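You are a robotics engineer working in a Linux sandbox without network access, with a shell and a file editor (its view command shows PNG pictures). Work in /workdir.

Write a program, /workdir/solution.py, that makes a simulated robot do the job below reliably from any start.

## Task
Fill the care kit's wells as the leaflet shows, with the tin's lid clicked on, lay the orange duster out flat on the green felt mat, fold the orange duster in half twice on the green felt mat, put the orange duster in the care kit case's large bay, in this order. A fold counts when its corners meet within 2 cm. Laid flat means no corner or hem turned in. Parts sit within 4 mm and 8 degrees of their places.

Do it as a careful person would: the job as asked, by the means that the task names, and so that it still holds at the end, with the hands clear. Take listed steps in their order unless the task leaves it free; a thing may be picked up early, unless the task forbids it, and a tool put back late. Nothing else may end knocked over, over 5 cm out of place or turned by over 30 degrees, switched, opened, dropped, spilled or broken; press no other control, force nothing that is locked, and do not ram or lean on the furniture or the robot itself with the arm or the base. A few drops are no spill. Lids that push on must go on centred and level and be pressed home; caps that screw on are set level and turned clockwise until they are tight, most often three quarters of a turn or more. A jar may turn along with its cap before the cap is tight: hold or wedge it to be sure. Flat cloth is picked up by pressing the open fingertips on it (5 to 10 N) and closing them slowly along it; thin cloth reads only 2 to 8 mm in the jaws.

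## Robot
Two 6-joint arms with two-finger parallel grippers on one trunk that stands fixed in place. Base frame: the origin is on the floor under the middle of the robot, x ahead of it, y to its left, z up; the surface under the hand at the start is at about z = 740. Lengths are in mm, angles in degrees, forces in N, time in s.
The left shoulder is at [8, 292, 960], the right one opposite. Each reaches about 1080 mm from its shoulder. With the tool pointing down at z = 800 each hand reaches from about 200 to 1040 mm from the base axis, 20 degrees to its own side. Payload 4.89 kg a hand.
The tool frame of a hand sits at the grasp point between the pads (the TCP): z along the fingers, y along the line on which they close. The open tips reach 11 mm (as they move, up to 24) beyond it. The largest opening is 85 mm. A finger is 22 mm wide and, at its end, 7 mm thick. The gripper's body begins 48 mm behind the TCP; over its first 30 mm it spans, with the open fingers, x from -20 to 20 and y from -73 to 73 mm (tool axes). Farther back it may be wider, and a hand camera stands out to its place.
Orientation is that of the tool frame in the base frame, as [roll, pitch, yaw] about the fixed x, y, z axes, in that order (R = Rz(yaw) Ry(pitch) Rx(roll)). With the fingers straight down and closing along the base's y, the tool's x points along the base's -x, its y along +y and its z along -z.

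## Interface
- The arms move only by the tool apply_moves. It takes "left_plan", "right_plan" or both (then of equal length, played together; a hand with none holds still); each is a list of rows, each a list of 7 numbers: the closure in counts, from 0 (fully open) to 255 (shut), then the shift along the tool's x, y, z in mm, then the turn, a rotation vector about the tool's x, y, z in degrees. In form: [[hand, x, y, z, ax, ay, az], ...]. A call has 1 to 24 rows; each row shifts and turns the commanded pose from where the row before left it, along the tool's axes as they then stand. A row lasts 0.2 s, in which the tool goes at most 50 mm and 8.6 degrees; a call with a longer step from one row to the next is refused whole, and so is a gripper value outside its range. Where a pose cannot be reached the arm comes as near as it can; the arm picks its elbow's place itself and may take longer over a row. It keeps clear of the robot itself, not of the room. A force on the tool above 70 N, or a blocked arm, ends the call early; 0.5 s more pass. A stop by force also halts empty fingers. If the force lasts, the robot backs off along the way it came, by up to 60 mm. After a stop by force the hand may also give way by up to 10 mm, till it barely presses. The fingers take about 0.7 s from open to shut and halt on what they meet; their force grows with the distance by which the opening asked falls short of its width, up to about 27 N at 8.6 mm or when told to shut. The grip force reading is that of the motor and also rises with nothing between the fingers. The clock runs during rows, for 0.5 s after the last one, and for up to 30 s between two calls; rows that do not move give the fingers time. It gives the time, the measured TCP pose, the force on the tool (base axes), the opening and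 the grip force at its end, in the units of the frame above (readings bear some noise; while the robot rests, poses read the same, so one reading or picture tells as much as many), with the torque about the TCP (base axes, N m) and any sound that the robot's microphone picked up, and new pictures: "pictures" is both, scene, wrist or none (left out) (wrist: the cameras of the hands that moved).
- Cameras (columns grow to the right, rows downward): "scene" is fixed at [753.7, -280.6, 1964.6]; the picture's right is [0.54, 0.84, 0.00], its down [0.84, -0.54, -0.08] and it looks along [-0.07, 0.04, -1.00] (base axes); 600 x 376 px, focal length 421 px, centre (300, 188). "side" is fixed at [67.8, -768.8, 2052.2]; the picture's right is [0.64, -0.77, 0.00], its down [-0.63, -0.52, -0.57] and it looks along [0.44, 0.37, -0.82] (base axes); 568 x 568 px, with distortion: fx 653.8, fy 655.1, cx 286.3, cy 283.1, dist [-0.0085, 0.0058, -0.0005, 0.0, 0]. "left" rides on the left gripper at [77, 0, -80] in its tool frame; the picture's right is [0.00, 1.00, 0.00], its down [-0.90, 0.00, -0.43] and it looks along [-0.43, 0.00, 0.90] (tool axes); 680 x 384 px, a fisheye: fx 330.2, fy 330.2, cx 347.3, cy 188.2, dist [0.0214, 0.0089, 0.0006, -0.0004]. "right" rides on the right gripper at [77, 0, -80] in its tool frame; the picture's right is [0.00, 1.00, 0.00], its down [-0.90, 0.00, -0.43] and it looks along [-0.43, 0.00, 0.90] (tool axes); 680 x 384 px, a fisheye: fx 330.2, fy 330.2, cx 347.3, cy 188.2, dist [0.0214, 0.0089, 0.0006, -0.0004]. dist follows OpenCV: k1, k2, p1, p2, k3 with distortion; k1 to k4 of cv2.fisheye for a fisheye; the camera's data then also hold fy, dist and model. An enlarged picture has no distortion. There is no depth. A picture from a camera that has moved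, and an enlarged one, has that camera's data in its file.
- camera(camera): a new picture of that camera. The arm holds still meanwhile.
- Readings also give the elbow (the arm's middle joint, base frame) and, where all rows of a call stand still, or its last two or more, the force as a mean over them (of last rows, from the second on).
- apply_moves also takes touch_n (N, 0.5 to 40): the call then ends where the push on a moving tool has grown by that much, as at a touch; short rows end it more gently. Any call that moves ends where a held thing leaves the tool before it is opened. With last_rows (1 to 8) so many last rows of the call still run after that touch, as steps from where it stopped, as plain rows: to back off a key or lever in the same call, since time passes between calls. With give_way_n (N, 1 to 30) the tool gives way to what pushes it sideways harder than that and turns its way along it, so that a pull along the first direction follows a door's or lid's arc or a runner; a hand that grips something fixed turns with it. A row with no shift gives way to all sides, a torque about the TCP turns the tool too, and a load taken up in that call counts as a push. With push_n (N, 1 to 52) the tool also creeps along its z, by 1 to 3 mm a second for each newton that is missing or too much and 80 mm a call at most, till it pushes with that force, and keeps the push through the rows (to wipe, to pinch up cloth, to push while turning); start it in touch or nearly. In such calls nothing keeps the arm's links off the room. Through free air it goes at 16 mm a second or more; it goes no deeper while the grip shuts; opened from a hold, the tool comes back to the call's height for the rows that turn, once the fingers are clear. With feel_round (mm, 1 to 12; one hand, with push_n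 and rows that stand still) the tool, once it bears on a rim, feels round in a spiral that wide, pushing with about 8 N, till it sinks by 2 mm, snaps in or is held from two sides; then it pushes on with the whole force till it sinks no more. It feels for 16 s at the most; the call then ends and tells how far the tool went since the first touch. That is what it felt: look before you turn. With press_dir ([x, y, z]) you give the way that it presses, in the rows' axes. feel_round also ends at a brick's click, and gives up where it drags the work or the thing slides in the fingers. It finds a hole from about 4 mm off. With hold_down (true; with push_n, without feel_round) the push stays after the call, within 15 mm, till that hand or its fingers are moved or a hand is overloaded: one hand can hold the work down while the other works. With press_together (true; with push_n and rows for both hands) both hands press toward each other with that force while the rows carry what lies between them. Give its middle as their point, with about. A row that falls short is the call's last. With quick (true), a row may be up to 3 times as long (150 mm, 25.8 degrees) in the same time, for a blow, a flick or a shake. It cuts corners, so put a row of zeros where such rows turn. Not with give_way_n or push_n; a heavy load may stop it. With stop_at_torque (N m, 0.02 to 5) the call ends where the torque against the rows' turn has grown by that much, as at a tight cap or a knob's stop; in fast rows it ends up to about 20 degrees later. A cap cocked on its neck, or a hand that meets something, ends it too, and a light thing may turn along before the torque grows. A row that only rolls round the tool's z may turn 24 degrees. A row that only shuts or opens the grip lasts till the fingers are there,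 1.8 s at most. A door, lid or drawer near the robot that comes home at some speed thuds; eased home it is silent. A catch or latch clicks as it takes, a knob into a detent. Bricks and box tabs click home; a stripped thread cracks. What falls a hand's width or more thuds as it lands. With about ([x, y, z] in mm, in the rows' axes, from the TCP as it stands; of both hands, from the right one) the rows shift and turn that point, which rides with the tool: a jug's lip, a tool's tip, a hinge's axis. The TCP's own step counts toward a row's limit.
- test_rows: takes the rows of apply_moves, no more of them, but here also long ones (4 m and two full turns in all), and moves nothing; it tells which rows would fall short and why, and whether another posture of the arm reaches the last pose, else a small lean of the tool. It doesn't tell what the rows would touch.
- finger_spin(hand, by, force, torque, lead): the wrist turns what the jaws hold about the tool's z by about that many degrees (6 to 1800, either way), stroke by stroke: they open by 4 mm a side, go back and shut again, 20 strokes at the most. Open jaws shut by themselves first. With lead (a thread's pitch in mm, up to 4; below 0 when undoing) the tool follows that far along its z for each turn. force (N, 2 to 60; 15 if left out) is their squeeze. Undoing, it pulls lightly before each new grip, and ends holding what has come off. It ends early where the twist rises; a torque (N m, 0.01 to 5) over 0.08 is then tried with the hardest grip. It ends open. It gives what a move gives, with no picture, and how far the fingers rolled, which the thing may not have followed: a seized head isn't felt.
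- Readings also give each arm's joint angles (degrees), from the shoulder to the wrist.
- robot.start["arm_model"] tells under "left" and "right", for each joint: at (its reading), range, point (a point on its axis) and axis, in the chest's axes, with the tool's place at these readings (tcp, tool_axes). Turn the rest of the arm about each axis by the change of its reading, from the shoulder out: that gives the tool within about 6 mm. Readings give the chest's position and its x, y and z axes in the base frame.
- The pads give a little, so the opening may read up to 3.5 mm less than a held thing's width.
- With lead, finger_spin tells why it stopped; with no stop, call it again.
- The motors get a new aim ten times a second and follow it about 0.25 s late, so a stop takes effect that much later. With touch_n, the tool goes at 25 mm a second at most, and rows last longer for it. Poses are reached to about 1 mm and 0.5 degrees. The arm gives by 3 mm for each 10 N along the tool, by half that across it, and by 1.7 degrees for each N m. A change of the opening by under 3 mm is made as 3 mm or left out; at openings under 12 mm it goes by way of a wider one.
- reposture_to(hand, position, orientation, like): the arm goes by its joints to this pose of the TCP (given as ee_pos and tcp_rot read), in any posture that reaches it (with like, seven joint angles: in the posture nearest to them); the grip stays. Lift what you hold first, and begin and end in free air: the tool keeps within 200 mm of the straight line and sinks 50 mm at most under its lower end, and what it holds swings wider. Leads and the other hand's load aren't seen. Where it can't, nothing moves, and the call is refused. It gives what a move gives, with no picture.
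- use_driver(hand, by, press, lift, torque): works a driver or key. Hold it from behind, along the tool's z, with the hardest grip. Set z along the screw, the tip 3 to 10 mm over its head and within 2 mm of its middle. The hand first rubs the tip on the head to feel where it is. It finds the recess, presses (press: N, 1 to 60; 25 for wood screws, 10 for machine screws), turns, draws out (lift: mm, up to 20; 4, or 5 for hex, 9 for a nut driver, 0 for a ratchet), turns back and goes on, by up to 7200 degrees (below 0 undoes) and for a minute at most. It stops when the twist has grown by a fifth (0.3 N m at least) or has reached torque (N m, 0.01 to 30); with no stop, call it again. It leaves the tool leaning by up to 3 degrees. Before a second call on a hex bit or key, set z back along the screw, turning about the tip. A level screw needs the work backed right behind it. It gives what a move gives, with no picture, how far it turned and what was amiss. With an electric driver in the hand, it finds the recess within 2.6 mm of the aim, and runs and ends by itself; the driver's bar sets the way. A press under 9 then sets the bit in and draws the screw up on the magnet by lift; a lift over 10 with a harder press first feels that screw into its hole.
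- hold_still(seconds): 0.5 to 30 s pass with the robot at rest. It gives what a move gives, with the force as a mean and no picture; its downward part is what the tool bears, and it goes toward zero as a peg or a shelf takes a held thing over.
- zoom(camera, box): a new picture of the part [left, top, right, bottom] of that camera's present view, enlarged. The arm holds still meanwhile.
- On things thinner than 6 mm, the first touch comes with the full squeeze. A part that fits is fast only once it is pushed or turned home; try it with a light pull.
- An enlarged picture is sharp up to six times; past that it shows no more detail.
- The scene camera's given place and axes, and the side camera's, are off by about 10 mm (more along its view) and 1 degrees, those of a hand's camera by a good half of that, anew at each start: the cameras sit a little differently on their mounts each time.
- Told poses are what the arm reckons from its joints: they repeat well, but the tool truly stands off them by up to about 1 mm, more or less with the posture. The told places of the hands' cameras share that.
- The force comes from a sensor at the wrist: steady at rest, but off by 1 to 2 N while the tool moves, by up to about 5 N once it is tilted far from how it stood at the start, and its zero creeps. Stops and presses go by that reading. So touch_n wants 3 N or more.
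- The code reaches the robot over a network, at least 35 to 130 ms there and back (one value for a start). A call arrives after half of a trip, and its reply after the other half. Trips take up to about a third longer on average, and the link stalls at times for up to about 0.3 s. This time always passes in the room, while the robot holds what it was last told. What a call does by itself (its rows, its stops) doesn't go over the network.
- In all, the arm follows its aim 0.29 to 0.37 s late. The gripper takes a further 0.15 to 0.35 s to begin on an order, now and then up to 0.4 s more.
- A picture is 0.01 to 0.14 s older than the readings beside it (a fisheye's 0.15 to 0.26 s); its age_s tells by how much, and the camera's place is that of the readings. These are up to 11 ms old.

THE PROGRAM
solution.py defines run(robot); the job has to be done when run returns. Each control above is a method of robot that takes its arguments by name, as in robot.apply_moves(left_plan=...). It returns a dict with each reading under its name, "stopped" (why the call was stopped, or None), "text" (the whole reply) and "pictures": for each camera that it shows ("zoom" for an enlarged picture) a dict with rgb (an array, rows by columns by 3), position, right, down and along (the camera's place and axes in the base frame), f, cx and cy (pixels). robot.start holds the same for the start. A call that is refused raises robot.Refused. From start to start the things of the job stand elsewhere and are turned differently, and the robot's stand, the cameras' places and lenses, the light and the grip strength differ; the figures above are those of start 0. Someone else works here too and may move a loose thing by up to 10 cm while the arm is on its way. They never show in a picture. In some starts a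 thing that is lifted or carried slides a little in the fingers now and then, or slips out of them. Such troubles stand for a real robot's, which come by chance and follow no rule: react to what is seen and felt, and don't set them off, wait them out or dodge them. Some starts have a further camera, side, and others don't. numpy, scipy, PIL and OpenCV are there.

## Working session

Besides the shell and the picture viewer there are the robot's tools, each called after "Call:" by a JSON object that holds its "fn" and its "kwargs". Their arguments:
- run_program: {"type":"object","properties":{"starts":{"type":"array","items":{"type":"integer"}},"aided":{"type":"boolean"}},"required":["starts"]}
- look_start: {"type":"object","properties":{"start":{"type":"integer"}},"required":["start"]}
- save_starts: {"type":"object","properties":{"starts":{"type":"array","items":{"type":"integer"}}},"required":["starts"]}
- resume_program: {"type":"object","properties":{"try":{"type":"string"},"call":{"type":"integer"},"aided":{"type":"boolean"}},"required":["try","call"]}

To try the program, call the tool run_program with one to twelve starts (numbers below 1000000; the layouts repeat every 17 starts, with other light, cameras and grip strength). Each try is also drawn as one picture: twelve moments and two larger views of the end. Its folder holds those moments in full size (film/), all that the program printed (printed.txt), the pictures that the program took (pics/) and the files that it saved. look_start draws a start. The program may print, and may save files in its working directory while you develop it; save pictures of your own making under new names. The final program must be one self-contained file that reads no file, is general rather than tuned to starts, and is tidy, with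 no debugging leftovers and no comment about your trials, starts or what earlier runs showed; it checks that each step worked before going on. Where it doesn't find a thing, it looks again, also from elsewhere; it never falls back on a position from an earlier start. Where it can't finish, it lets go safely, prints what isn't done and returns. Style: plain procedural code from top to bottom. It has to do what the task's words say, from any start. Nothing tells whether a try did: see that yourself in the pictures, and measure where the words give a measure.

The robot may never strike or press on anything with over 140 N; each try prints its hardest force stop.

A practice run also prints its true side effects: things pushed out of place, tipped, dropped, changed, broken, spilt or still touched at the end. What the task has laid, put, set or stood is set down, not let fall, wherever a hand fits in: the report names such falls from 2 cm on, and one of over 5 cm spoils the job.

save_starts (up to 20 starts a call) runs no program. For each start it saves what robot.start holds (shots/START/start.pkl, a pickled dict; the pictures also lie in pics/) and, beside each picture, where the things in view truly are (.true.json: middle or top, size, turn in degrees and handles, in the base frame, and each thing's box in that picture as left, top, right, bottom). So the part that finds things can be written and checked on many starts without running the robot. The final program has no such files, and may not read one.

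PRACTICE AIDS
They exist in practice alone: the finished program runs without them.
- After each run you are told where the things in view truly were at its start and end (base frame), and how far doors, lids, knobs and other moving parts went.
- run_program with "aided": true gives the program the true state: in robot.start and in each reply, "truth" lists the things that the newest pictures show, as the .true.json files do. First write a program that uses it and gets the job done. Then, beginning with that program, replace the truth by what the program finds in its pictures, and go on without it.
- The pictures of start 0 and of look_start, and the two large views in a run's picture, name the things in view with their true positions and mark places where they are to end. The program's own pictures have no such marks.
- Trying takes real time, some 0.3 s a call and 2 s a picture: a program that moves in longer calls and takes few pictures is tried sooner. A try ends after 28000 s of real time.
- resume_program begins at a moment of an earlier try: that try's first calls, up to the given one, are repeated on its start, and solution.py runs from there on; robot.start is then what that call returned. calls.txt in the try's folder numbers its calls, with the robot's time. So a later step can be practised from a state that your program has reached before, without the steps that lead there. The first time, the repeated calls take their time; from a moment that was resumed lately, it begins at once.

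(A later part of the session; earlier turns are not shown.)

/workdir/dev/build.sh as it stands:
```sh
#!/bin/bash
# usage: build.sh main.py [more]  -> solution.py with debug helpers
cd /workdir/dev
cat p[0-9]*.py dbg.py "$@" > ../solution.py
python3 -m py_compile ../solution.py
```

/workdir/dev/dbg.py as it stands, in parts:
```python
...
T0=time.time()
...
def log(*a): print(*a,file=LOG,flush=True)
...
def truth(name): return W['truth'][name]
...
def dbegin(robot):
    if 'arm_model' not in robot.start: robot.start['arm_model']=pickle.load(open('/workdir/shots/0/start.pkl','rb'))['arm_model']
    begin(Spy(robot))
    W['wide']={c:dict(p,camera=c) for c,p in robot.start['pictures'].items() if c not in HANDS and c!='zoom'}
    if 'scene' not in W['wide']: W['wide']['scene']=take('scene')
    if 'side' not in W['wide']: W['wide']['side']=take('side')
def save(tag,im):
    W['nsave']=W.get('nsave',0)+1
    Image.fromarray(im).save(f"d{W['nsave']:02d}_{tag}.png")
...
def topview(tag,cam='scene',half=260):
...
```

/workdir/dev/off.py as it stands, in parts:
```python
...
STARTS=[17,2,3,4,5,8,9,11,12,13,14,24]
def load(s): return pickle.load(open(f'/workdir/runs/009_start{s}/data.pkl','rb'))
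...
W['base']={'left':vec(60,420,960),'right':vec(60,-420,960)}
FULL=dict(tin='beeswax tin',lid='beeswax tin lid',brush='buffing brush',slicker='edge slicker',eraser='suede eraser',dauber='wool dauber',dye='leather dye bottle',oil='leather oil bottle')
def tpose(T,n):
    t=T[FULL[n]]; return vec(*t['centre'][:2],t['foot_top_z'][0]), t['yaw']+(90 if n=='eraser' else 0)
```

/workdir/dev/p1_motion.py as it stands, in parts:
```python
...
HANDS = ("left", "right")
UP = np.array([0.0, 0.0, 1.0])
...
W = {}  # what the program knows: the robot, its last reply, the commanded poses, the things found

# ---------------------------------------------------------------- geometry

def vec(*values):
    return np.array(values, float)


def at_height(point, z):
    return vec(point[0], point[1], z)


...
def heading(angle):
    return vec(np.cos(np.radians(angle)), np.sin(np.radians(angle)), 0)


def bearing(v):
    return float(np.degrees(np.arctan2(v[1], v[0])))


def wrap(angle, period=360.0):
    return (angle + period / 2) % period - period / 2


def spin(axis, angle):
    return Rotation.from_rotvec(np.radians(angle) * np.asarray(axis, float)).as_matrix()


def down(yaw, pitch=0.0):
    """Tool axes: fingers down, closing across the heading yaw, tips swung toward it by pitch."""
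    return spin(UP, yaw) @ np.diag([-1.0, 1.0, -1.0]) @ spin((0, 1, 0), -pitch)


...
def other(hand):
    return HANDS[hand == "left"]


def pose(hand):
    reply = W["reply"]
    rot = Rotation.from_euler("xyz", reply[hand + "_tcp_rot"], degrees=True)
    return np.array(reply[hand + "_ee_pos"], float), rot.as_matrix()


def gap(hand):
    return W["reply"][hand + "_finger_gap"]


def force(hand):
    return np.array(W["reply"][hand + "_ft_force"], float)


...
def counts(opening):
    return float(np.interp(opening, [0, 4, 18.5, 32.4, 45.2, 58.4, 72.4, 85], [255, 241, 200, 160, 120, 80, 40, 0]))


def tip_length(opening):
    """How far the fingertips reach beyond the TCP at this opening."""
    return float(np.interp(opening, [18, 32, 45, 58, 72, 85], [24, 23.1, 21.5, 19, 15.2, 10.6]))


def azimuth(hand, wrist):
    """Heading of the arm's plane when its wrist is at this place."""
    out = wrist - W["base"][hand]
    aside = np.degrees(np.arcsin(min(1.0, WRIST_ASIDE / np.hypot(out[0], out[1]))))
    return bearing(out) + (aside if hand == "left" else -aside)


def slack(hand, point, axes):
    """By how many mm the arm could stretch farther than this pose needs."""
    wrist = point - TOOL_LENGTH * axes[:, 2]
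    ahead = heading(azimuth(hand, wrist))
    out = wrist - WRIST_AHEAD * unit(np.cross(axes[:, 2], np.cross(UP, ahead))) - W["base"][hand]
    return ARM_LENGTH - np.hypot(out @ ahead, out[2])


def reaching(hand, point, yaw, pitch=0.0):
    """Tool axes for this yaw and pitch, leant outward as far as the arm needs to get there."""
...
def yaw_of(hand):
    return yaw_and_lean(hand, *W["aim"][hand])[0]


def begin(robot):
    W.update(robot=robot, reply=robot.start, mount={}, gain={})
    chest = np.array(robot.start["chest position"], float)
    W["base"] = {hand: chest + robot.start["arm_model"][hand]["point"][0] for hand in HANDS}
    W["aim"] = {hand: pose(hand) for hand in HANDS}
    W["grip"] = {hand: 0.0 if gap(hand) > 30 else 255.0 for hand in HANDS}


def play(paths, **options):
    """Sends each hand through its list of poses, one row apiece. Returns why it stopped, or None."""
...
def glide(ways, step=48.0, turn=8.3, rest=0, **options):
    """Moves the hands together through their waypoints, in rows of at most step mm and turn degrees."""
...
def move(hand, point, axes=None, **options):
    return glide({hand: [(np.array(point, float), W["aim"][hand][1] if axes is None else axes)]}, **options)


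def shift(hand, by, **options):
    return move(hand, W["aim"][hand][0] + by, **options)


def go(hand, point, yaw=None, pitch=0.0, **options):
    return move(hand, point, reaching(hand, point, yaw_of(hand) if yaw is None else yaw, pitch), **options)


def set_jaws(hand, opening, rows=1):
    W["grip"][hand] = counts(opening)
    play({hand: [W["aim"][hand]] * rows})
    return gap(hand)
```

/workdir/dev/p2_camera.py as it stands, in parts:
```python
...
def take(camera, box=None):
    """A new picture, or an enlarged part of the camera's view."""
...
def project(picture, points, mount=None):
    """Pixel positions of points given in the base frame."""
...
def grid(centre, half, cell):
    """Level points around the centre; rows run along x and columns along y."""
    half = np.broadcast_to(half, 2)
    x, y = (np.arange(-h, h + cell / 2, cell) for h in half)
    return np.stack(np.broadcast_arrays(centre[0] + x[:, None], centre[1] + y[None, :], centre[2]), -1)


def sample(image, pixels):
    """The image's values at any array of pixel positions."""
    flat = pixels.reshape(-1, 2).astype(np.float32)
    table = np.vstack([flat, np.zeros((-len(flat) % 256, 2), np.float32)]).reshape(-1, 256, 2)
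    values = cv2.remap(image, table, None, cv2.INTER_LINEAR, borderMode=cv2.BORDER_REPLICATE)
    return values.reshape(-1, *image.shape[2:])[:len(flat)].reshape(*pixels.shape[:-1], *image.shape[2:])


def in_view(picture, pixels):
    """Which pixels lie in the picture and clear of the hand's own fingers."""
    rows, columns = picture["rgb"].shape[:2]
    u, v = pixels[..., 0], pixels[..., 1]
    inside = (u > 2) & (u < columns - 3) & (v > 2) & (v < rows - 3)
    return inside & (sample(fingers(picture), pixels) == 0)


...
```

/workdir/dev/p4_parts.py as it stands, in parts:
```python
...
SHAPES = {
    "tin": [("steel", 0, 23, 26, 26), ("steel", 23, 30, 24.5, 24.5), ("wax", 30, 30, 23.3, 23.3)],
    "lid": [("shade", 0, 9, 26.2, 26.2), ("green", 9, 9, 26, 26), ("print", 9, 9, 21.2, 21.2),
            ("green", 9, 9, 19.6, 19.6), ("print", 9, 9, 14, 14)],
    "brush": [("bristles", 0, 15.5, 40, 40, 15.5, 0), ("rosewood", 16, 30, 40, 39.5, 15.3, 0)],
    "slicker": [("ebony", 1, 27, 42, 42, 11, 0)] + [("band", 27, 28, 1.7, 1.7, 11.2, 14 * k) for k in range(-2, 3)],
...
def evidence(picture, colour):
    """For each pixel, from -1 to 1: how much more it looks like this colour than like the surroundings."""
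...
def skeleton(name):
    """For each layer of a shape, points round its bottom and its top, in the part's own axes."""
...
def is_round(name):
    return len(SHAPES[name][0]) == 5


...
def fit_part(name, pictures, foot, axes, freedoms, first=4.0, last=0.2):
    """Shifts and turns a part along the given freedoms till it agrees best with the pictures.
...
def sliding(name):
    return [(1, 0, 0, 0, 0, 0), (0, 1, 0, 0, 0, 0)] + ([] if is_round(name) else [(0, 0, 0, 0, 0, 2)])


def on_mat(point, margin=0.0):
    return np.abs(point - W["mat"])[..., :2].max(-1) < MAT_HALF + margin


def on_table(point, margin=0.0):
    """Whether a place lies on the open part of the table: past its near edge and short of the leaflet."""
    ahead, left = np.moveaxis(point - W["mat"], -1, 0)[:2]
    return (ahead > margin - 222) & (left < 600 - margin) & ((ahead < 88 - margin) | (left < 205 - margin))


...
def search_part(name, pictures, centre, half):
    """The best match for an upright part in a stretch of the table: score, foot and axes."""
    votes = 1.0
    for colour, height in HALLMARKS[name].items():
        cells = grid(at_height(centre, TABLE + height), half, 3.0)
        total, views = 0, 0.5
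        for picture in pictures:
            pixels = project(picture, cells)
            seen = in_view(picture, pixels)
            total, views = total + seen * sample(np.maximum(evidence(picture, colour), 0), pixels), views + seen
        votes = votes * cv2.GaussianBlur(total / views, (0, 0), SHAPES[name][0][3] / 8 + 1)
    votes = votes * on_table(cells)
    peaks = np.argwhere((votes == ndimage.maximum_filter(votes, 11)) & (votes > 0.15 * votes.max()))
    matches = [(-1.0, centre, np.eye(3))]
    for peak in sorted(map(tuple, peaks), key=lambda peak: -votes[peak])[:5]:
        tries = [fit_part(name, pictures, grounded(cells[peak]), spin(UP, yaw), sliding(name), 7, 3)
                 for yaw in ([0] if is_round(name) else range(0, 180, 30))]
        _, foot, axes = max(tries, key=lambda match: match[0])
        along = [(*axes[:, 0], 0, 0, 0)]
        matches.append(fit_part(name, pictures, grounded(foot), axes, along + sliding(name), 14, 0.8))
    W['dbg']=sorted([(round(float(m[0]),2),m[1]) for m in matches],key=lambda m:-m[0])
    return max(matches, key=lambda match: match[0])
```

```bash
cd /workdir; cat > dev/p3_mat.py <<'E'


# ---------------------------------------------------------------- seeing the mat and the case

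TABLE, MAT_TOP, MAT_HALF = 740.0, 742.0, 184.8
# The case in its own axes: x across it, y from the wells toward the large bay, z up from its underside.
FLOOR, FOAM, RIM = 6.0, 20.0, 26.0
INSERT = (0.0, -87.7, 88.0, 74.9)
BAY = (0.0, 78.0, 87.0, 83.0)
WELLS = {"tin": (-52.6, -124.4, 27, 27), "brush": (37.0, -132.8, 41, 16.5), "slicker": (34.3, -86.9, 43, 12),
         "eraser": (22.5, -40.3, 10, 20), "dauber": (65.2, -39.4, 15.4, 15.4), "dye": (-19.3, -40.9, 14.4, 14.4),
         "oil": (-64.3, -54.7, 16.9, 16.9)}


def colours(picture):
    """The picture with its colour cast and exposure evened out, so that the table is mid grey."""
    gain = W["gain"].get(picture["camera"], np.ones(3) / 255)
    return cv2.GaussianBlur(picture["rgb"].astype(np.float32), (3, 3), 0.6) * gain.astype(np.float32)


def greenness(rgb):
    return (rgb[..., 1] - np.maximum(rgb[..., 0], rgb[..., 2])) / (rgb[..., 1] + 0.05)


def placed(place, points):
    """Points of a thing in the base frame; its place is x, y, z and yaw."""
    return place[:3] + np.asarray(points, float) @ spin(UP, place[3]).T


def rectangle(box, z, spacing):
    """Points along the sides of a level rectangle (middle x, y and half sizes), and the outward direction at each."""
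    points, outward = [], []
    for side in range(4):
        out, across = heading(90 * side), heading(90 * side + 90)
        depth, length = box[2 + side % 2], box[3 - side % 2] - 3
        for place in np.linspace(-length, length, int(2 * length / spacing) + 2):
            points.append(vec(box[0], box[1], z) + depth * out + place * across)
            outward.append(out)
    return np.array(points), np.array(outward)


def outline(thing, picture):
    """A thing's edges in its own axes, their outward directions, and a picture that gets darker across them."""
    rgb = colours(picture)
    if thing == "mat":
        return *rectangle((0, 0, MAT_HALF, MAT_HALF), 0, 6), 2 * np.maximum(-0.02, greenness(rgb)) * rgb[..., 1]
    points, outward = rectangle(INSERT, FOAM, 4)
    eye = (picture["position"] - W["case"][:3]) @ spin(UP, W["case"][3])
    points[np.sum((eye - points) * outward, 1) > 0, 2] = RIM
    wells = [rectangle(box, FOAM, 4) for name, box in WELLS.items() if name not in W["filled"]]
    points, outward = (np.vstack(both) for both in zip((points, outward), *wells))
    return points, outward, -np.log(rgb[..., 0] + 0.03)


def find_edges(picture, feature, points, outward, reach):
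    """Where the feature falls most steeply across an outline: which points, their pixels and normals."""
    middle = project(picture, points)
    tangent = project(picture, points + np.cross(UP, outward)) - middle
    normal = tangent[:, ::-1] * (1, -1) / np.maximum(np.linalg.norm(tangent, axis=1, keepdims=True), 1e-9)
    normal *= np.sign(np.sum(normal * (project(picture, points + outward) - middle), 1, keepdims=True))
    steps = np.arange(-reach - 2, reach + 2.1, 0.5)
    pixels = middle[:, None] + steps[:, None] * normal[:, None]
    profile = sample(feature, pixels)
    fall = profile[:, :-6] - profile[:, 6:]
    rows, best = np.arange(len(points)), fall[:, 1:-1].argmax(1) + 1
    before, peak, after = (fall[rows, best + k] for k in (-1, 0, 1))
    place = steps[best + 3] + 0.25 * (after - before) / np.maximum(2 * peak - before - after, 1e-6)
    good = (peak > 0.08) & (peak >= np.maximum(before, after)) & in_view(picture, pixels[rows, best + 3])
    return good, (middle + place[:, None] * normal)[good], normal[good]


def fit_outlines(sights, reaches, remount=False):
    """Fits the places of the mat and the case, and on request the camera's mount, to their edges.

    A sight is a thing's name and a picture. Returns the share of the edges in view that fit."""
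    hand = sights[0][1]["camera"]
    start = np.concatenate([W["mount"].get(hand, np.zeros(6)), W["mat place"], W["case"]])
    spread = np.concatenate([vec(8, 8, 8, 1, 1, 1) * remount, (30, 30, 0, 2), (4, 4, 0.5, 2)])
    slots = {"mat": slice(6, 10), "case": slice(10, 14)}
    models = [outline(thing, picture) for thing, picture in sights]

    def misses(change):
        values = start + change * spread
        return np.concatenate([change] + [
            np.sum((project(picture, placed(values[slots[thing]], model[0][good]), values[:6]) - pixels) * normal, 1)
            for (thing, picture), model, (good, pixels, normal) in zip(sights, models, edges)])

    change, values = np.zeros(14), start
    for reach in reaches:
        edges, in_sight = [], 0
        for (thing, picture), (points, outward, feature) in zip(sights, models):
            points, outward = placed(values[slots[thing]], points), outward @ spin(UP, values[slots[thing]][3]).T
            edges.append(find_edges(picture, feature, points, outward, reach))
            in_sight += in_view(picture, project(picture, points)).sum()
        change = least_squares(misses, change, loss="cauchy", f_scale=max(0.4, reach / 8), max_nfev=20).x
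        values = start + change * spread
        W["mount"][hand] = values[:6]
    W["mat place"], W["case"] = values[slots["mat"]], values[slots["case"]]
    W["mat"] = W["mat place"][:3]
    return np.sum(np.abs(misses(change)[14:]) < 1.2) / max(in_sight, 60)


def top_view(pictures, cells, feature):
    """The mean over the pictures of a feature at these points, and whether any of them shows the point."""
    total, views = 0.0, 0
    for picture in pictures:
        pixels = project(picture, cells)
        seen = in_view(picture, pixels)
        total, views = total + seen * sample(feature(picture).astype(np.float32), pixels), views + seen
    return total / np.maximum(views, 1), views > 0


def search_mat(pictures):
    """The middle of the green square that these pictures show, or None."""
    cells = grid(vec(700, 0, MAT_TOP), (600, 800), 8.0)
    green = np.minimum(1.0, 1.5 * top_view(pictures, cells, lambda picture: greenness(colours(picture)) > 0.14)[0])
    side = int(2 * MAT_HALF / 8)
    inside = cv2.blur(green, (side, side))
    score = 2 * inside * side ** 2 - cv2.blur(green, (side + 8, side + 8)) * (side + 8) ** 2
    best = np.unravel_index(score.argmax(), score.shape)
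    return cells[best] if inside[best] > 0.45 else None


def balance(camera, pictures):
    """Takes a camera's colour cast and exposure from the table round the mat."""
    points = W["mat"] + rectangle((0, 0, MAT_HALF + 20, MAT_HALF + 20), 0, 8)[0]
    table = np.vstack([sample(p["rgb"], project(p, points))[in_view(p, project(p, points))] for p in pictures])
    grey = table[np.ptp(table, axis=1) < 0.3 * table.max(1)]
    if len(grey) > 20:
        W["gain"][camera] = 0.5 / np.median(grey, 0)


def search_case(pictures):
    """The place of the dark insert with the light bay beside it, or None."""
    def contrast(picture):
        rgb = colours(picture)
        dark = (rgb.max(-1) < 0.4) & (rgb[..., 0] > rgb[..., 1]) & (rgb[..., 1] - rgb[..., 2] < 0.045)
        return 1.0 * dark - ((rgb[..., 1] > 0.4) & (rgb[..., 1] > 1.15 * rgb[..., 2]) & (rgb[..., 0] > rgb[..., 1]))

    cells = grid(at_height(W["mat"] - (0, 330, 0), TABLE + FOAM), (360, 420), 4.0)
    view = top_view(pictures, cells, contrast)[0].astype(np.float32)
    best = (0.0, None)
    for yaw in range(0, 360, 4):
        x, y, _ = np.moveaxis(grid(np.zeros(3), 196, 4.0) @ spin(UP, yaw), -1, 0)
        insert = (np.abs(x) < INSERT[2]) & (np.abs(y - INSERT[1]) < INSERT[3])
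        pattern = np.float32(2.0 * insert - ((np.abs(x) < 95) & (np.abs(y) < 169)))
        score = cv2.filter2D(view, -1, pattern, borderType=cv2.BORDER_CONSTANT) / np.abs(pattern).sum()
        peak = np.unravel_index(score.argmax(), score.shape)
        if score[peak] > best[0]:
            best = (score[peak], vec(*cells[peak][:2], TABLE, yaw))
    W['dbg']=best[0]
    return best[1] if best[0] > 0.4 else None
E
python3 - <<'E'
p='/workdir/dev/p4_parts.py'; s=open(p).read()
a=s.index("        total, views = 0, 0.5"); b=s.index("    votes = votes * on_table")
s=s[:a]+'''        view = top_view(pictures, cells, lambda picture: np.maximum(evidence(picture, colour), 0))[0]
        votes = votes * cv2.GaussianBlur(view, (0, 0), SHAPES[name][0][3] / 8 + 1)
'''+s[b:]
open(p,'w').write(s)
E
cat > /tmp/c2.py <<'E'
exec(open('/workdir/dev/off.py').read())
for s in STARTS:
    D,T,S=load(s); W.update(mount={},gain={},case=np.zeros(4),filled=[]); t0=time.time()
    pics=[dict(p,camera=c,gap=85) for c,p in S['pictures'].items()]
    m=search_mat(pics); tm=np.array(T['green felt mat']['top']); W['mat']=m; W['mat place']=vec(*m,0)
    for h in ('left','right'):
        P=[d for d in D if d['tag']=='cal' and d['camera']==h]; balance(h,P)
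        q=fit_outlines([('mat',p) for p in P],(36,14,5,3),True)
        print(s,h,round(q,2),W['mat']-tm,W['mount'][h],end=' ')
    K=[d for d in D if d['tag']=='case']; t=T['care kit case']; tc=vec(*t['centre'][:2],740,t['yaw'])
    def err(): e=W['case']-tc; e[3]=wrap(e[3]); return e
    W['case']=search_case([P[0],K[0]]); print('\n   case',round(float(W['dbg']),2),err(),end=' ')
    q=fit_outlines([('case',K[0])],(12,6,3)); print(round(q,2),err())
    q=fit_outlines([('mat',p) for p in P]+[('case',p) for p in K[1:]],(7,4,2,2),True); print('   joint',round(q,2),err(),W['mount']['right'],round(time.time()-t0,1))
    c0=W['case'].copy(); o=[]
    for p in K:
        W['case']=c0+(2,-2,0,0.7); q=fit_outlines([('case',p)],(10,4,2)); o+=[round(q,2),placed(W['case'],[0,-88,20])-placed(c0,[0,-88,20])]
    W['case']=c0; print('   single',*o)
    pickle.dump({k:W[k] for k in('mat','mount','gain','case','mat place','filled')},open(f'/workdir/dev/cal{s}.pkl','wb'))
E
python3 /tmp/c2.py
```

```text
17 left 0.76 [0.78 0.8  0.  ] [ 2.43  4.01 -8.97  0.38 -0.22 -0.22] 17 right 0.89 [0.69 0.84 0.  ] [  1.92   3.94 -13.41  -0.42  -0.68   0.76] 
   case 0.88 [-0.31  0.84  0.   -2.  ] 0.9 [ 0.67  0.65 -0.42 -0.16]
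   joint 0.86 [ 0.49  0.45 -0.42 -0.02] [  1.14   3.69 -13.37  -0.45  -0.57   0.68] 0.7
   single 0.89 [ 0.16  0.03 -0.12] 0.84 [-0.12 -0.02 -0.09] 0.81 [0.16 0.11 0.21] 0.89 [-0.07 -0.21  0.06]
2 left 0.77 [-1.86 -1.33  0.  ] [-0.55 -1.28  4.75  0.78 -0.12  0.42] 2 right 0.88 [-0.03  0.63  0.  ] [ 0.06  1.6  -5.76  0.01  0.26 -0.31] 
   case 0.78 [ 2.97 -1.37  0.    0.  ] 0.8 [0.06 0.29 0.08 0.31]
   joint 0.83 [0.53 0.8  0.06 0.39] [-0.49  1.96 -5.68  0.06  0.36 -0.43] 0.7
   single 0.8 [-0.48 -0.45 -0.06] 0.81 [0.03 0.01 0.03] 0.82 [-0.08 -0.    0.03] 0.78 [ 0.03 -0.08  0.19]
3 left 0.61 [-0.18 -0.61  0.  ] [ 5.22  3.23  5.85  0.17 -0.6  -0.03] 3 right 0.63 [0.57 0.04 0.  ] [  1.73  -4.82 -10.41  -0.05  -0.06   0.02] 
   case 0.87 [ 2.57 -3.96  0.    0.  ] 0.82 [ 0.96 -0.68 -0.03 -0.28]
   joint 0.73 [ 0.76 -0.41  0.27 -0.25] [  1.16  -5.19 -10.43  -0.08   0.     0.02] 0.7
   single 0.82 [ 0.01 -0.4  -0.27] 0.81 [ 0.12 -0.26 -0.34] 0.73 [-0.17  0.06  0.13] 0.83 [ 0.07  0.11 -0.2 ]
4 left 0.77 [-0.29  0.88  0.  ] [ 5.84 -0.42 13.45  0.    0.54 -0.24] 4 right 0.82 [-0.27  1.24  0.  ] [  0.38   3.37 -20.66  -0.59   0.33  -0.15] 
   case 0.86 [ 0.73 -0.76  0.    2.  ] 0.87 [0.56 0.48 0.05 0.11]
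   joint 0.8 [-0.31  0.71 -0.04  0.34] [ -0.37   3.42 -20.63  -0.58   0.44  -0.23] 0.7
   single 0.86 [ 0.72 -0.29  0.02] 0.85 [-0.06 -0.37 -0.68] 0.72 [-0.22  0.19  0.08] 0.84 [ 0.15 -0.12  0.3 ]
5 left 0.69 [-0.26 -0.61  0.  ] [ 0.62 -2.88 -1.99  0.08  0.46 -0.15] 5 right 0.72 [-1.41 -0.47  0.  ] [  0.02  -0.36 -11.53  -0.57   0.07   0.23] 
   case 0.86 [ 0.59 -2.47  0.    1.  ] 0.78 [-0.75 -1.12 -0.02  0.72]
   joint 0.77 [-1.13 -0.84  0.83  0.88] [ -0.73   0.28 -11.47  -0.47   0.21   0.07] 0.7
   single 0.78 [ 0.47 -0.39 -0.87] 0.84 [ 0.17 -0.23 -0.4 ] 0.75 [-0.26  0.07  0.16] 0.83 [0.22 0.02 0.23]
8 left 0.56 [-0.64 -1.08  0.  ] [-0.09 -3.05 10.68 -0.37 -0.37  1.08] 8 right 0.59 [-0.79  0.45  0.  ] [-5.4  -0.44  6.45 -0.51 -0.24  0.35] 
   case 0.9 [ 1.21 -2.55  0.    1.  ] 0.87 [-0.1  -0.42  0.64  0.29]
   joint 0.72 [-0.44 -0.09  0.92  0.42] [-5.88  0.16  6.48 -0.42 -0.15  0.21] 0.7
   single 0.87 [ 0.41 -0.43 -0.05] 0.81 [-0.18 -0.27 -0.36] 0.77 [-0.17  0.28  0.34] 0.83 [ 0.19 -0.18  0.13]
9 left 0.77 [-1.19 -1.34  0.  ] [ 3.8   3.73  3.37  0.06 -0.05 -0.4 ] 9 right 0.8 [-0.02  0.43  0.  ] [-4.06 -2.55  3.13 -0.18  0.76  0.21] 
   case 0.88 [ 0.98 -1.57  0.    0.  ] 0.89 [ 0.1  -0.89 -0.18  0.59]
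   joint 0.83 [-0.13 -0.3   0.09  0.4 ] [-4.14 -2.89  3.07 -0.22  0.76  0.23] 0.7
   single 0.89 [-0.03 -0.81 -0.51] 0.81 [ 0.01  0.   -0.18] 0.82 [ 0.18  0.02 -0.11] 0.88 [-0.09 -0.14  0.26]
11 left 0.8 [-1.23  0.91  0.  ] [ 0.85 -2.48 -3.61  0.08  0.7   0.02] 11 right 0.86 [0.05 0.6  0.  ] [ 2.59  0.11  2.82 -0.69 -0.27 -0.41] 
   case 0.9 [ 4.05 -1.4   0.    1.  ] 0.95 [0.81 0.41 2.17 0.72]
   joint 0.81 [ 0.42  0.56 -0.19  0.8 ] [ 2.2   0.4   2.9  -0.65 -0.2  -0.5 ] 0.7
   single 0.95 [ 0.44 -0.27  2.38] 0.79 [0.03 0.16 0.21] 0.81 [ 0.08 -0.03 -0.19] 0.78 [-0.01 -0.03  0.14]
12 left 0.72 [-0.71  0.34  0.  ] [ 2.49 -1.51 -5.76 -0.08 -0.69 -0.78] 12 right 0.86 [ 0.17 -0.5   0.  ] [ 4.15  0.34 14.13 -0.66  0.2  -0.  ] 
   case 0.9 [ 0.17 -4.5   0.    0.  ] 0.85 [ 0.86 -0.66  1.07 -0.39]
   joint 0.82 [ 0.23 -0.56  0.14 -0.3 ] [ 3.98  0.5  14.15 -0.63  0.24 -0.05] 0.8
   single 0.85 [ 0.63 -0.06  0.95] 0.8 [-0.01  0.16  0.05] 0.82 [ 0.13  0.04 -0.34] 0.8 [-0.   -0.05  0.17]
13 left 0.88 [-1.73  0.21  0.  ] [ 0.44 -3.61  8.85 -0.65  0.09  0.04] 13 right 0.76 [-0.4  0.8  0. ] [-2.17 -0.02  7.3   0.01 -0.01  0.26] 
   case 0.83 [ 2.6 -0.2  0.   0. ] 0.75 [-0.06  0.55 -0.87  0.72]
   joint 0.79 [-0.3   0.43  0.57  0.75] [-1.97  0.44  7.28  0.08 -0.03  0.22] 0.8
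   single 0.74 [ 0.27  0.09 -1.48] 0.83 [ 0.05 -0.16 -0.15] 0.74 [-0.2   0.2  -0.12] 0.82 [0.3  0.02 0.16]
14 left 0.75 [0.21 0.44 0.  ] [ 0.69  6.02 -2.24 -0.39 -0.08 -0.44] 14 right 0.76 [-0.1   1.09  0.  ] [ 0.16 -0.67 -5.47 -0.03  0.74  0.07] 
   case 0.9 [2.9  0.09 0.   1.  ] 0.89 [ 0.82 -0.05  1.2   0.49]
   joint 0.79 [0.43 0.78 0.36 0.39] [ 0.07 -1.23 -5.59 -0.1   0.74  0.1 ] 0.8
   single 0.89 [ 0.2  -1.    0.58] 0.83 [0.27 0.23 0.77] 0.79 [-0.02 -0.23 -0.55] 0.8 [-0.    0.17 -0.25]
24 left 0.8 [-0.23 -2.27  0.  ] [-2.33  6.18 -6.38 -0.08 -0.69 -0.08] 24 right 0.88 [ 0.23 -0.61  0.  ] [-0.86 -0.8   5.73 -0.41 -0.13 -0.3 ] 
   case 0.86 [ 3.23 -3.61  0.    0.  ] 0.87 [ 0.99 -0.48  0.68 -0.32]
   joint 0.82 [ 0.42 -0.39  0.08 -0.12] [-1.22 -0.4   5.82 -0.34 -0.05 -0.4 ] 0.7
   single 0.87 [ 0.56 -0.07  0.54] 0.75 [-0.13  0.25  0.37] 0.85 [ 0.14 -0.01 -0.21] 0.81 [-0.03 -0.06  0.17]
```

```bash
cd /workdir; cat > dev/p5_kit.py <<'E'


# ---------------------------------------------------------------- getting to know the table

SIDE = {"left": 1, "right": -1}
CRUISE = 900.0


def beside_mat(ahead, left, z):
    return at_height(W["mat"] + (ahead, left, 0), z)


def look(hand, point, yaw=0.0, pitch=0.0):
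    go(hand, point, yaw, pitch, rest=1)
    return take(hand)


def rise(hand, z=CRUISE):
    point = W["aim"][hand][0]
    if point[2] < z - 1:
        go(hand, at_height(point, z))


def park(hand):
    rise(hand)
    go(hand, vec(min(W["mat"][0] - 130, 640), W["mat"][1] + SIDE[hand] * 420, 960), 0)


def calibrate(hand):
    """Looks at the mat from four sides and fits the hand camera's mount to it."""
    for attempt in range(3):
        back = 40 * attempt
        pictures = [look(hand, beside_mat(ahead - back, SIDE[hand] * aside, z), SIDE[hand] * yaw)
                    for ahead, aside, z, yaw in ((-70, 20, 1060, 0), (-60, 110, 960, 80), (-110, 120, 900, 0),
                                                 (-60, 110, 960, -80))]
        balance(hand, pictures)
        if fit_outlines([("mat", picture) for picture in pictures], (36, 14, 5, 3), remount=True) > 0.35:
            return pictures
    raise Unfinished(f"the {hand} camera doesn't make out the mat's edges")


def find_mat(robot):
    pictures = [dict(picture, camera=camera, gap=85) for camera, picture in robot.start["pictures"].items()]
    for left in (300, 0, -300, None):
        middle = search_mat(pictures)
        if middle is not None:
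            W["mat"], W["mat place"] = middle, vec(*middle, 0)
            return
        if left is not None:
            glide({hand: [(vec(560, left + SIDE[hand] * 250, 1100), down(0))] for hand in HANDS}, rest=1)
            pictures = [take(camera) for camera in ("scene", *HANDS)]
    raise Unfinished("the green mat isn't found")


def case_point(x, y, z):
    return placed(W["case"], (x, y, z))


def nearest_yaw(hand, point, yaw, period=180.0):
    """Of the yaws that close the fingers along the same line, the one that is easiest on the wrist."""
    middle = azimuth(hand, point)
    return middle + wrap(yaw - middle, period)


def find_case():
    """Searches the table to the right of the mat for the case, and fits its place closely."""
    pictures = []
    for ahead, left in ((-30, -340), (-110, -250), (-110, -480), (-110, 0)):
        pictures.append(look("right", beside_mat(ahead, left, 1040)))
        place = search_case(pictures)
        if place is not None:
            W["case"] = place
            fit_outlines([("case", pictures[-1])], (12, 6, 3))
            if fit_outlines([("case", look_into_case(0))], (14, 6, 3)) > 0.4:
                return
    raise Unfinished("the case isn't found")


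def look_into_case(turn):
    point = case_point(0, INSERT[1], 140)
    return look("right", point, nearest_yaw("right", point, W["case"][3], 90) + turn)


def duster_cells(pictures, z=750.0, cell=4.0):
    """The level cells round the mat, and which of them the duster covers."""
    cells = grid(beside_mat(-20, 60, z), (260, 400), cell)
    orange = top_view(pictures, cells, lambda picture: evidence(picture, "duster") > 0)[0] > 0.5
    labels, count = ndimage.label(ndimage.binary_opening(orange & on_table(cells, -15), iterations=2))
    if not count:
        return cells, labels > 0
    return cells, ndimage.binary_fill_holes(labels == 1 + np.argmax(np.bincount(labels.ravel())[1:]))


def survey():
    """Looks over the table with the left hand; notes where the duster and the loose parts are."""
    rise("left")
    pictures = [look("left", beside_mat(ahead, left, 950)) for ahead, left in
                ((-110, 60), (-130, 200), (-10, 280), (-130, 380), (-30, 480))]
    cells, covered = duster_cells(pictures)
    W["duster"] = cells[covered]
    W["parts"] = {}
    for name in SHAPES:
        if name not in W["filled"]:
            score, foot, axes = search_part(name, pictures, beside_mat(-20, 200, TABLE), (210, 400))
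            note("survey", name, score, foot)
            if score > -0.15:
                W["parts"][name] = (foot, axes)


# ---------------------------------------------------------------- picking up and setting down

# Where each part is gripped: its width there, and the height of the fingertips over its foot.
GRIPS = {"tin": (49, 23.5), "lid": (52, 1.2), "brush": (31, 17), "slicker": (22, 16.5), "eraser": (18, 17),
         "dauber": (19, 29), "dye": (27, 28), "oil": (32, 32)}


def obstacles(without=None):
    """Points on the leaflet and the loose parts, which the gripper has to keep clear of."""
    leaflet = [beside_mat(85 + 0.73 * up, left, TABLE + up) for up in range(0, 270, 10) for left in range(200, 640, 10)]
    parts = [foot + skeleton(name).reshape(-1, 3) @ axes.T for name, (foot, axes) in W["parts"].items() if name != without]
    return np.vstack([leaflet, *parts])


def clearance(tips, yaw, opening, points):
    """The least level distance from these points to an upright gripper with its fingertips at this place."""
    ahead, aside, up = ((points - tips) @ spin(UP, yaw)).T
    blocks = ((-3, -11, 11, opening / 2 + 8), (16, -13, 13, opening / 2 + 16), (38, -20, 20, opening / 2 + 34),
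              (72, -45, 45, 60), (72, -105, 0, 25))
    return min(np.hypot(np.maximum(0, np.maximum(back - ahead, ahead - front)),
                        np.maximum(0, np.abs(aside) - half))[up > level].min(initial=99)
               for level, back, front, half in blocks)


def grip_yaw(hand, name):
    """The yaw at which the hand best takes a part, and the room that it then has."""
    foot, axes = W["parts"][name]
    width, height = GRIPS[name]
    points = np.vstack([obstacles(name), W["duster"]])
    middle = azimuth(hand, foot)
    yaws = middle + (np.arange(-150, 151, 10) if is_round(name) else wrap(bearing(axes[:, 0]) - middle + vec(0, 180)))
    rooms = [clearance(foot + height * UP, yaw, width + 12, points) for yaw in yaws]
    best = np.argmax([min(room, 15) - abs(yaw - middle) / 30 - 50 * (abs(yaw - middle) > 165)
                      for yaw, room in zip(yaws, rooms)])
    return yaws[best], rooms[best]


def inspect(hand, name):
    """Looks closely at a part where it was last seen, and follows it if it has moved. Tells whether it is there."""
    for _ in range(3):
        foot = W["parts"][name][0]
        picture = look(hand, at_height(foot, 865), grip_yaw(hand, name)[0])
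        score, place, axes = search_part(name, [picture], foot, 130)
        score, place, axes = fit_part(name, [picture], place, axes, sliding(name), 1, 0.1)
        note("inspect", name, score, place)
        if score < 0.05:
            return False
        W["parts"][name] = (place, axes)
        if np.linalg.norm(place - foot) < 20 and abs(grip_yaw(hand, name)[0] - yaw_of(hand)) < 40:
            return True
    return False


def held(hand, name):
    return -5 < gap(hand) - GRIPS[name][0] < 4


def pick(hand, name):
    """Grips a part that has just been inspected, and lifts it. Tells whether the hand holds it."""
    foot = W["parts"][name][0]
    width, height = GRIPS[name]
    yaw, room = grip_yaw(hand, name)
    W["grip"][hand] = counts(width + 12 + np.clip(room - 4, 0, 10))
    point = foot + (height + tip_length(width)) * UP
    above = at_height(point, foot[2] + SHAPES[name][-1][2] + 34)
    glide({hand: [(at_height(point, 865), down(yaw)), (above, down(yaw))]})
    if not move(hand, point, step=5, touch_n=5, rest=1):
        move(hand, point + point - pose(hand)[0])
        set_jaws(hand, 0, 2)
        if held(hand, name):
            W["hold"] = foot[2] - pose(hand)[0][2]
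            note("picked", name, room, pose(hand)[0] - point)
            del W["parts"][name]
            return not carry(hand, foot, yaw) and held(hand, name)
        set_jaws(hand, width + 16)
    note("missed", name)
    rise(hand, 865)
    return False


def carry(hand, foot, yaw):
    """Takes the held part up, over everything else and to a place above this foot point."""
    z = 835 - W["hold"]
    point, axes = W["aim"][hand]
    return glide({hand: [(at_height(point, z), axes), (at_height(foot, z), down(yaw))]}, step=35)


def relay_spot():
    """The roomiest free place on the mat that both hands reach."""
    cells = grid(W["mat"], MAT_HALF - 50, 15.0).reshape(-1, 3)
    cells = np.array([cell for cell in cells if min(slack(hand, at_height(cell, 890), down(0)) for hand in HANDS) > 12])
    rim = placed(W["case"], rectangle((0, 0, 95, 169), RIM, 20)[0])
    points = np.vstack([obstacles(), W["duster"], rim])
    rooms = np.array([np.linalg.norm((points - cell)[:, :2], axis=1).min() for cell in cells])
    return cells[np.argmax(np.minimum(rooms, 95) + 0.05 * (cells[:, 1] - cells[:, 0]))]


def set_down(hand, name):
    """Stands the held part on a free place from where the right hand can take it."""
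    spot = relay_spot()
    yaw = nearest_yaw(hand, spot, 0)
    if not carry(hand, spot, yaw):
        move(hand, spot + (12 - W["hold"]) * UP)
        move(hand, spot - (6 + W["hold"]) * UP, step=2, touch_n=4)
    note("set down", name, pose(hand)[0] - spot + W["hold"] * UP)
    set_jaws(hand, GRIPS[name][0] + 18)
    rise(hand, 865)
    W["parts"][name] = (spot, spin(UP, yaw))


def stands_level(name):
    foot, axes = W["parts"][name]
    rim = foot + skeleton(name)[0] @ axes.T
    return on_mat(rim, -3).all() or not on_mat(rim, 3).any()


def fetch(name):
    """Gets a part into the right hand, by way of the left one where that is needed."""
    for _ in range(8):
        if name not in W["parts"]:
            park("right")
            survey()
            if name not in W["parts"]:
                continue
        direct = slack("right", at_height(W["parts"][name][0], 890), down(0)) > 10
        hand = "right" if direct else "left"
        if np.linalg.norm(W["aim"][other(hand)][0] - W["parts"][name][0]) < 480:
            park(other(hand))
        W["grip"][hand] = 0.0
        rise(hand, 865)
        if not inspect(hand, name):
            del W["parts"][name]
            continue
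        direct = direct and stands_level(name)
        if pick(hand, name):
            if direct:
                return
            set_down(hand, name)
    raise Unfinished(f"the {name} can't be picked up")


# ---------------------------------------------------------------- filling the wells

def seat(name):
    """Where a part's foot belongs, and the yaw at which the hand puts it there."""
    x, y = WELLS["tin" if name == "lid" else name][:2]
    point = case_point(x, y, FLOOR + (23 if name == "lid" else 0))
    return point, nearest_yaw("right", point, W["case"][3] + (90 if name == "eraser" else 0))


def insert(name):
    """Lowers the held part into its well, or the lid onto the tin. Tells whether it went down all the way."""
    hand, depth = "right", 7 if name == "lid" else FOAM - FLOOR
    foot, yaw = seat(name)
    if carry(hand, foot, yaw):
        return False
    picture = look(hand, foot + (depth + 22 - W["hold"]) * UP, yaw)
    share = fit_outlines([("case", picture)], (10, 4, 2))
    note("hover", name, share, seat(name)[0] - foot, picture)
    foot = seat(name)[0]
    yaw += wrap(seat(name)[1] - yaw, 180)
    for offset in ((0, 0), (1.3, 0), (-1.3, 0), (0, 1.3), (0, -1.3), (1.3, 1.3), (-1.3, 1.3), (-1.3, -1.3), (1.3, -1.3)):
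        point = foot + spin(UP, yaw) @ (*offset, -W["hold"])
        move(hand, point + (depth + 4) * UP, down(yaw), rest=1)
        shift(hand, (point - pose(hand)[0]) * (1, 1, 0), rest=1)
        note("above", name, pose(hand)[0] - point)
        move(hand, at_height(W["aim"][hand][0], point[2] - 5), step=2, touch_n=6)
        note("lowered", name, offset, pose(hand)[0] - point)
        if pose(hand)[0][2] - point[2] < (depth + 3 if name == "lid" else 4):
            return True
    return False


def press(hand, newtons, rows=8):
    play({hand: [W["aim"][hand]] * rows}, push_n=newtons)
    note("pressed", newtons, W["reply"]["text"])


def fill(name):
    fetch(name)
    done = insert(name)
    if name == "lid":
        press("right", 25)
    set_jaws("right", GRIPS[name][0] + 7)
    rise("right", 865)
    W["filled"].append(name)
    W["grip"]["right"] = 0.0
    foot, yaw = seat(name)
    picture = look("right", at_height(foot, 880), yaw)
    share = fit_outlines([("case", picture)], (10, 4, 2))
    foot = seat(name)[0]
    score, place, axes = fit_part(name, [picture], foot, spin(UP, yaw), sliding(name), 2)
    note("filled", name, done, share, score, place - foot, picture)
E
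python3 - <<'E'
p='/workdir/dev/p1_motion.py'; s=open(p).read()
s=s.replace('''

# ---------------------------------------------------------------- geometry''','''

class Unfinished(Exception):
    """A step that can't be done."""


# ---------------------------------------------------------------- geometry''',1)
s=s.replace("mount={}, gain={})","mount={}, gain={}, case=np.zeros(4), filled=[], parts={})")
open(p,'w').write(s)
p='/workdir/dev/dbg.py'; s=open(p).read()
s+='''FULL=dict(tin='beeswax tin',lid='beeswax tin lid',brush='buffing brush',slicker='edge slicker',eraser='suede eraser',dauber='wool dauber',dye='leather dye bottle',oil='leather oil bottle')
np.set_printoptions(suppress=True,linewidth=200,precision=1)
def note(tag,*a):
    o=[]
    for x in a:
        if isinstance(x,dict): save(tag.replace(' ','')+'_'+str(a[0])[:8],x['rgb']); W.setdefault('keep',[]).append((tag,a[0],{k:v for k,v in x.items() if k not in('likeness','evidence','fingers')},{k:W.get(k) for k in('case','hold','mount','gain','mat')},list(W['filled']),pose(x['camera']) if x['camera'] in HANDS else None))
        elif isinstance(x,np.ndarray) and x.ndim==3 and x.dtype==np.uint8: save(tag.replace(' ',''),x)
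        else: o.append(round(float(x),2) if isinstance(x,(float,np.floating)) else x)
    r=W['reply']; t=W.get('truth',{}).get(FULL.get(a[0]) if a and isinstance(a[0],str) else None)
    log(f"[{time.time()-T0:.0f}/{r['clock']:.0f} #{W['robot'].n}]",tag,*o,'|',(r['stopped'] or '')[:50],'| gap',gap('left'),gap('right'),'F',force('right'),'T',r['right_torque'],*(['| true',t['centre'],t['yaw'],t['tilt']] if t and tag in('survey','inspect','hover','filled') else []))
'''
s=s.replace("""    if 'scene' not in W['wide']: W['wide']['scene']=take('scene')
    if 'side' not in W['wide']: W['wide']['side']=take('side')
""","")
open(p,'w').write(s)
E
cat > dev/p6_cloth.py <<'E'


# ---------------------------------------------------------------- handling the duster

def pinch(hand, spot, yaw, opening=45):
    """Presses the open fingertips on the cloth and closes them along it. Returns the opening."""
    W["grip"][hand] = counts(opening)
    high, low = at_height(spot, 850), at_height(spot, MAT_TOP + tip_length(opening) + 14)
    glide({hand: [(high, reaching(hand, high, yaw)), (low, reaching(hand, low, yaw))]}, step=35)
    shift(hand, -22 * UP, step=4, touch_n=4)
    rows = [[counts(step), 0, 0, 0, 0, 0, 0] for step in (*np.linspace(opening, 14, 5), 0)]
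    W["reply"] = W["robot"].apply_moves(**{hand + "_plan": rows}, push_n=7)
    W["grip"][hand], W["aim"][hand] = 255.0, pose(hand)
    return gap(hand)


def move_duster_aside():
    """Lifts the heap straight off the parts that it may cover, and lays it on the mat's right half."""
    heap, points = W["duster"], obstacles()
    outside = heap[~on_mat(heap)]
    toward = (outside if len(outside) > 30 else heap).mean(0)
    deep = [cell for cell in heap[on_mat(heap, -35)] if np.sum(np.linalg.norm(heap - cell, axis=1) < 26) > 120]
    for spot in sorted(deep, key=lambda cell: np.linalg.norm(cell - toward)):
        yaws = azimuth("right", spot) + vec(0, 30, -30, 60, -60, 90)
        yaws = [yaw for yaw in yaws if clearance(at_height(spot, MAT_TOP), yaw, 50, points) > 12]
        if yaws:
            break
    park("left")
    note("heap pinch", spot - W["mat"], pinch("right", spot, yaws[0], 50))
    ways = [at_height(spot, 1090), beside_mat(-110, -40, 1090), beside_mat(-60, -40, 930), beside_mat(110, -40, 790)]
    go("right", ways[0], step=20)
    glide({"right": [(point, reaching("right", point, yaws[0])) for point in ways[1:]]}, step=35)
    set_jaws("right", 50)
    rise("right")
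E
cat > dev/x9.py <<'E'
def run(robot):
    dbegin(robot)
    try:
        find_mat(robot); park('right'); calibrate('left'); park('left')
        pictures=calibrate('right'); find_case()
        q=fit_outlines([('mat',p) for p in pictures]+[('case',look_into_case(t)) for t in (0,-90,90)],(7,4,2,2),True)
        note('case',q,W['case'],truth('care kit case')['centre'],truth('care kit case')['yaw'])
        park('right'); survey(); move_duster_aside(); park('right'); survey(); topview('moved')
        for name in SHAPES: fill(name)
    except Unfinished as e: log('UNFINISHED',e)
    finally: pickle.dump(W.get('keep'),open('keep.pkl','wb'))
E
dev/build.sh x9.py; cat dev/lg; cat dev/rows.py
```

```text
#!/bin/bash
sed -E 's/ F \[[^]]*\]//g; s/stopped in row//' /workdir/runs/$1/log.txt | cut -c1-${2:-170}
import sys,glob
from PIL import Image, ImageDraw
out,h,pat=sys.argv[1],int(sys.argv[2]),sys.argv[3]
rows=[]
for d in sys.argv[4:]:
    r=[]
    for f in sorted(sum([glob.glob(f'{d}/{p}') for p in pat.split(',')],[])):
        im=Image.open(f).convert('RGB'); im=im.resize((im.width*h//im.height,h),Image.LANCZOS)
        ImageDraw.Draw(im).text((3,3),d.split('/')[-1]+' '+f.split('/')[-1][:-4],fill=(255,0,255)); r.append(im)
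    cur=[];w=0
    for im in r:
        if w+im.width>2040: rows.append(cur);cur=[];w=0
        cur.append(im);w+=im.width
    if cur: rows.append(cur)
M=Image.new('RGB',(max(sum(i.width for i in r) for r in rows),h*len(rows)))
for j,r in enumerate(rows):
    x=0
    for im in r: M.paste(im,(x,j*h)); x+=im.width
M.save(out)
```

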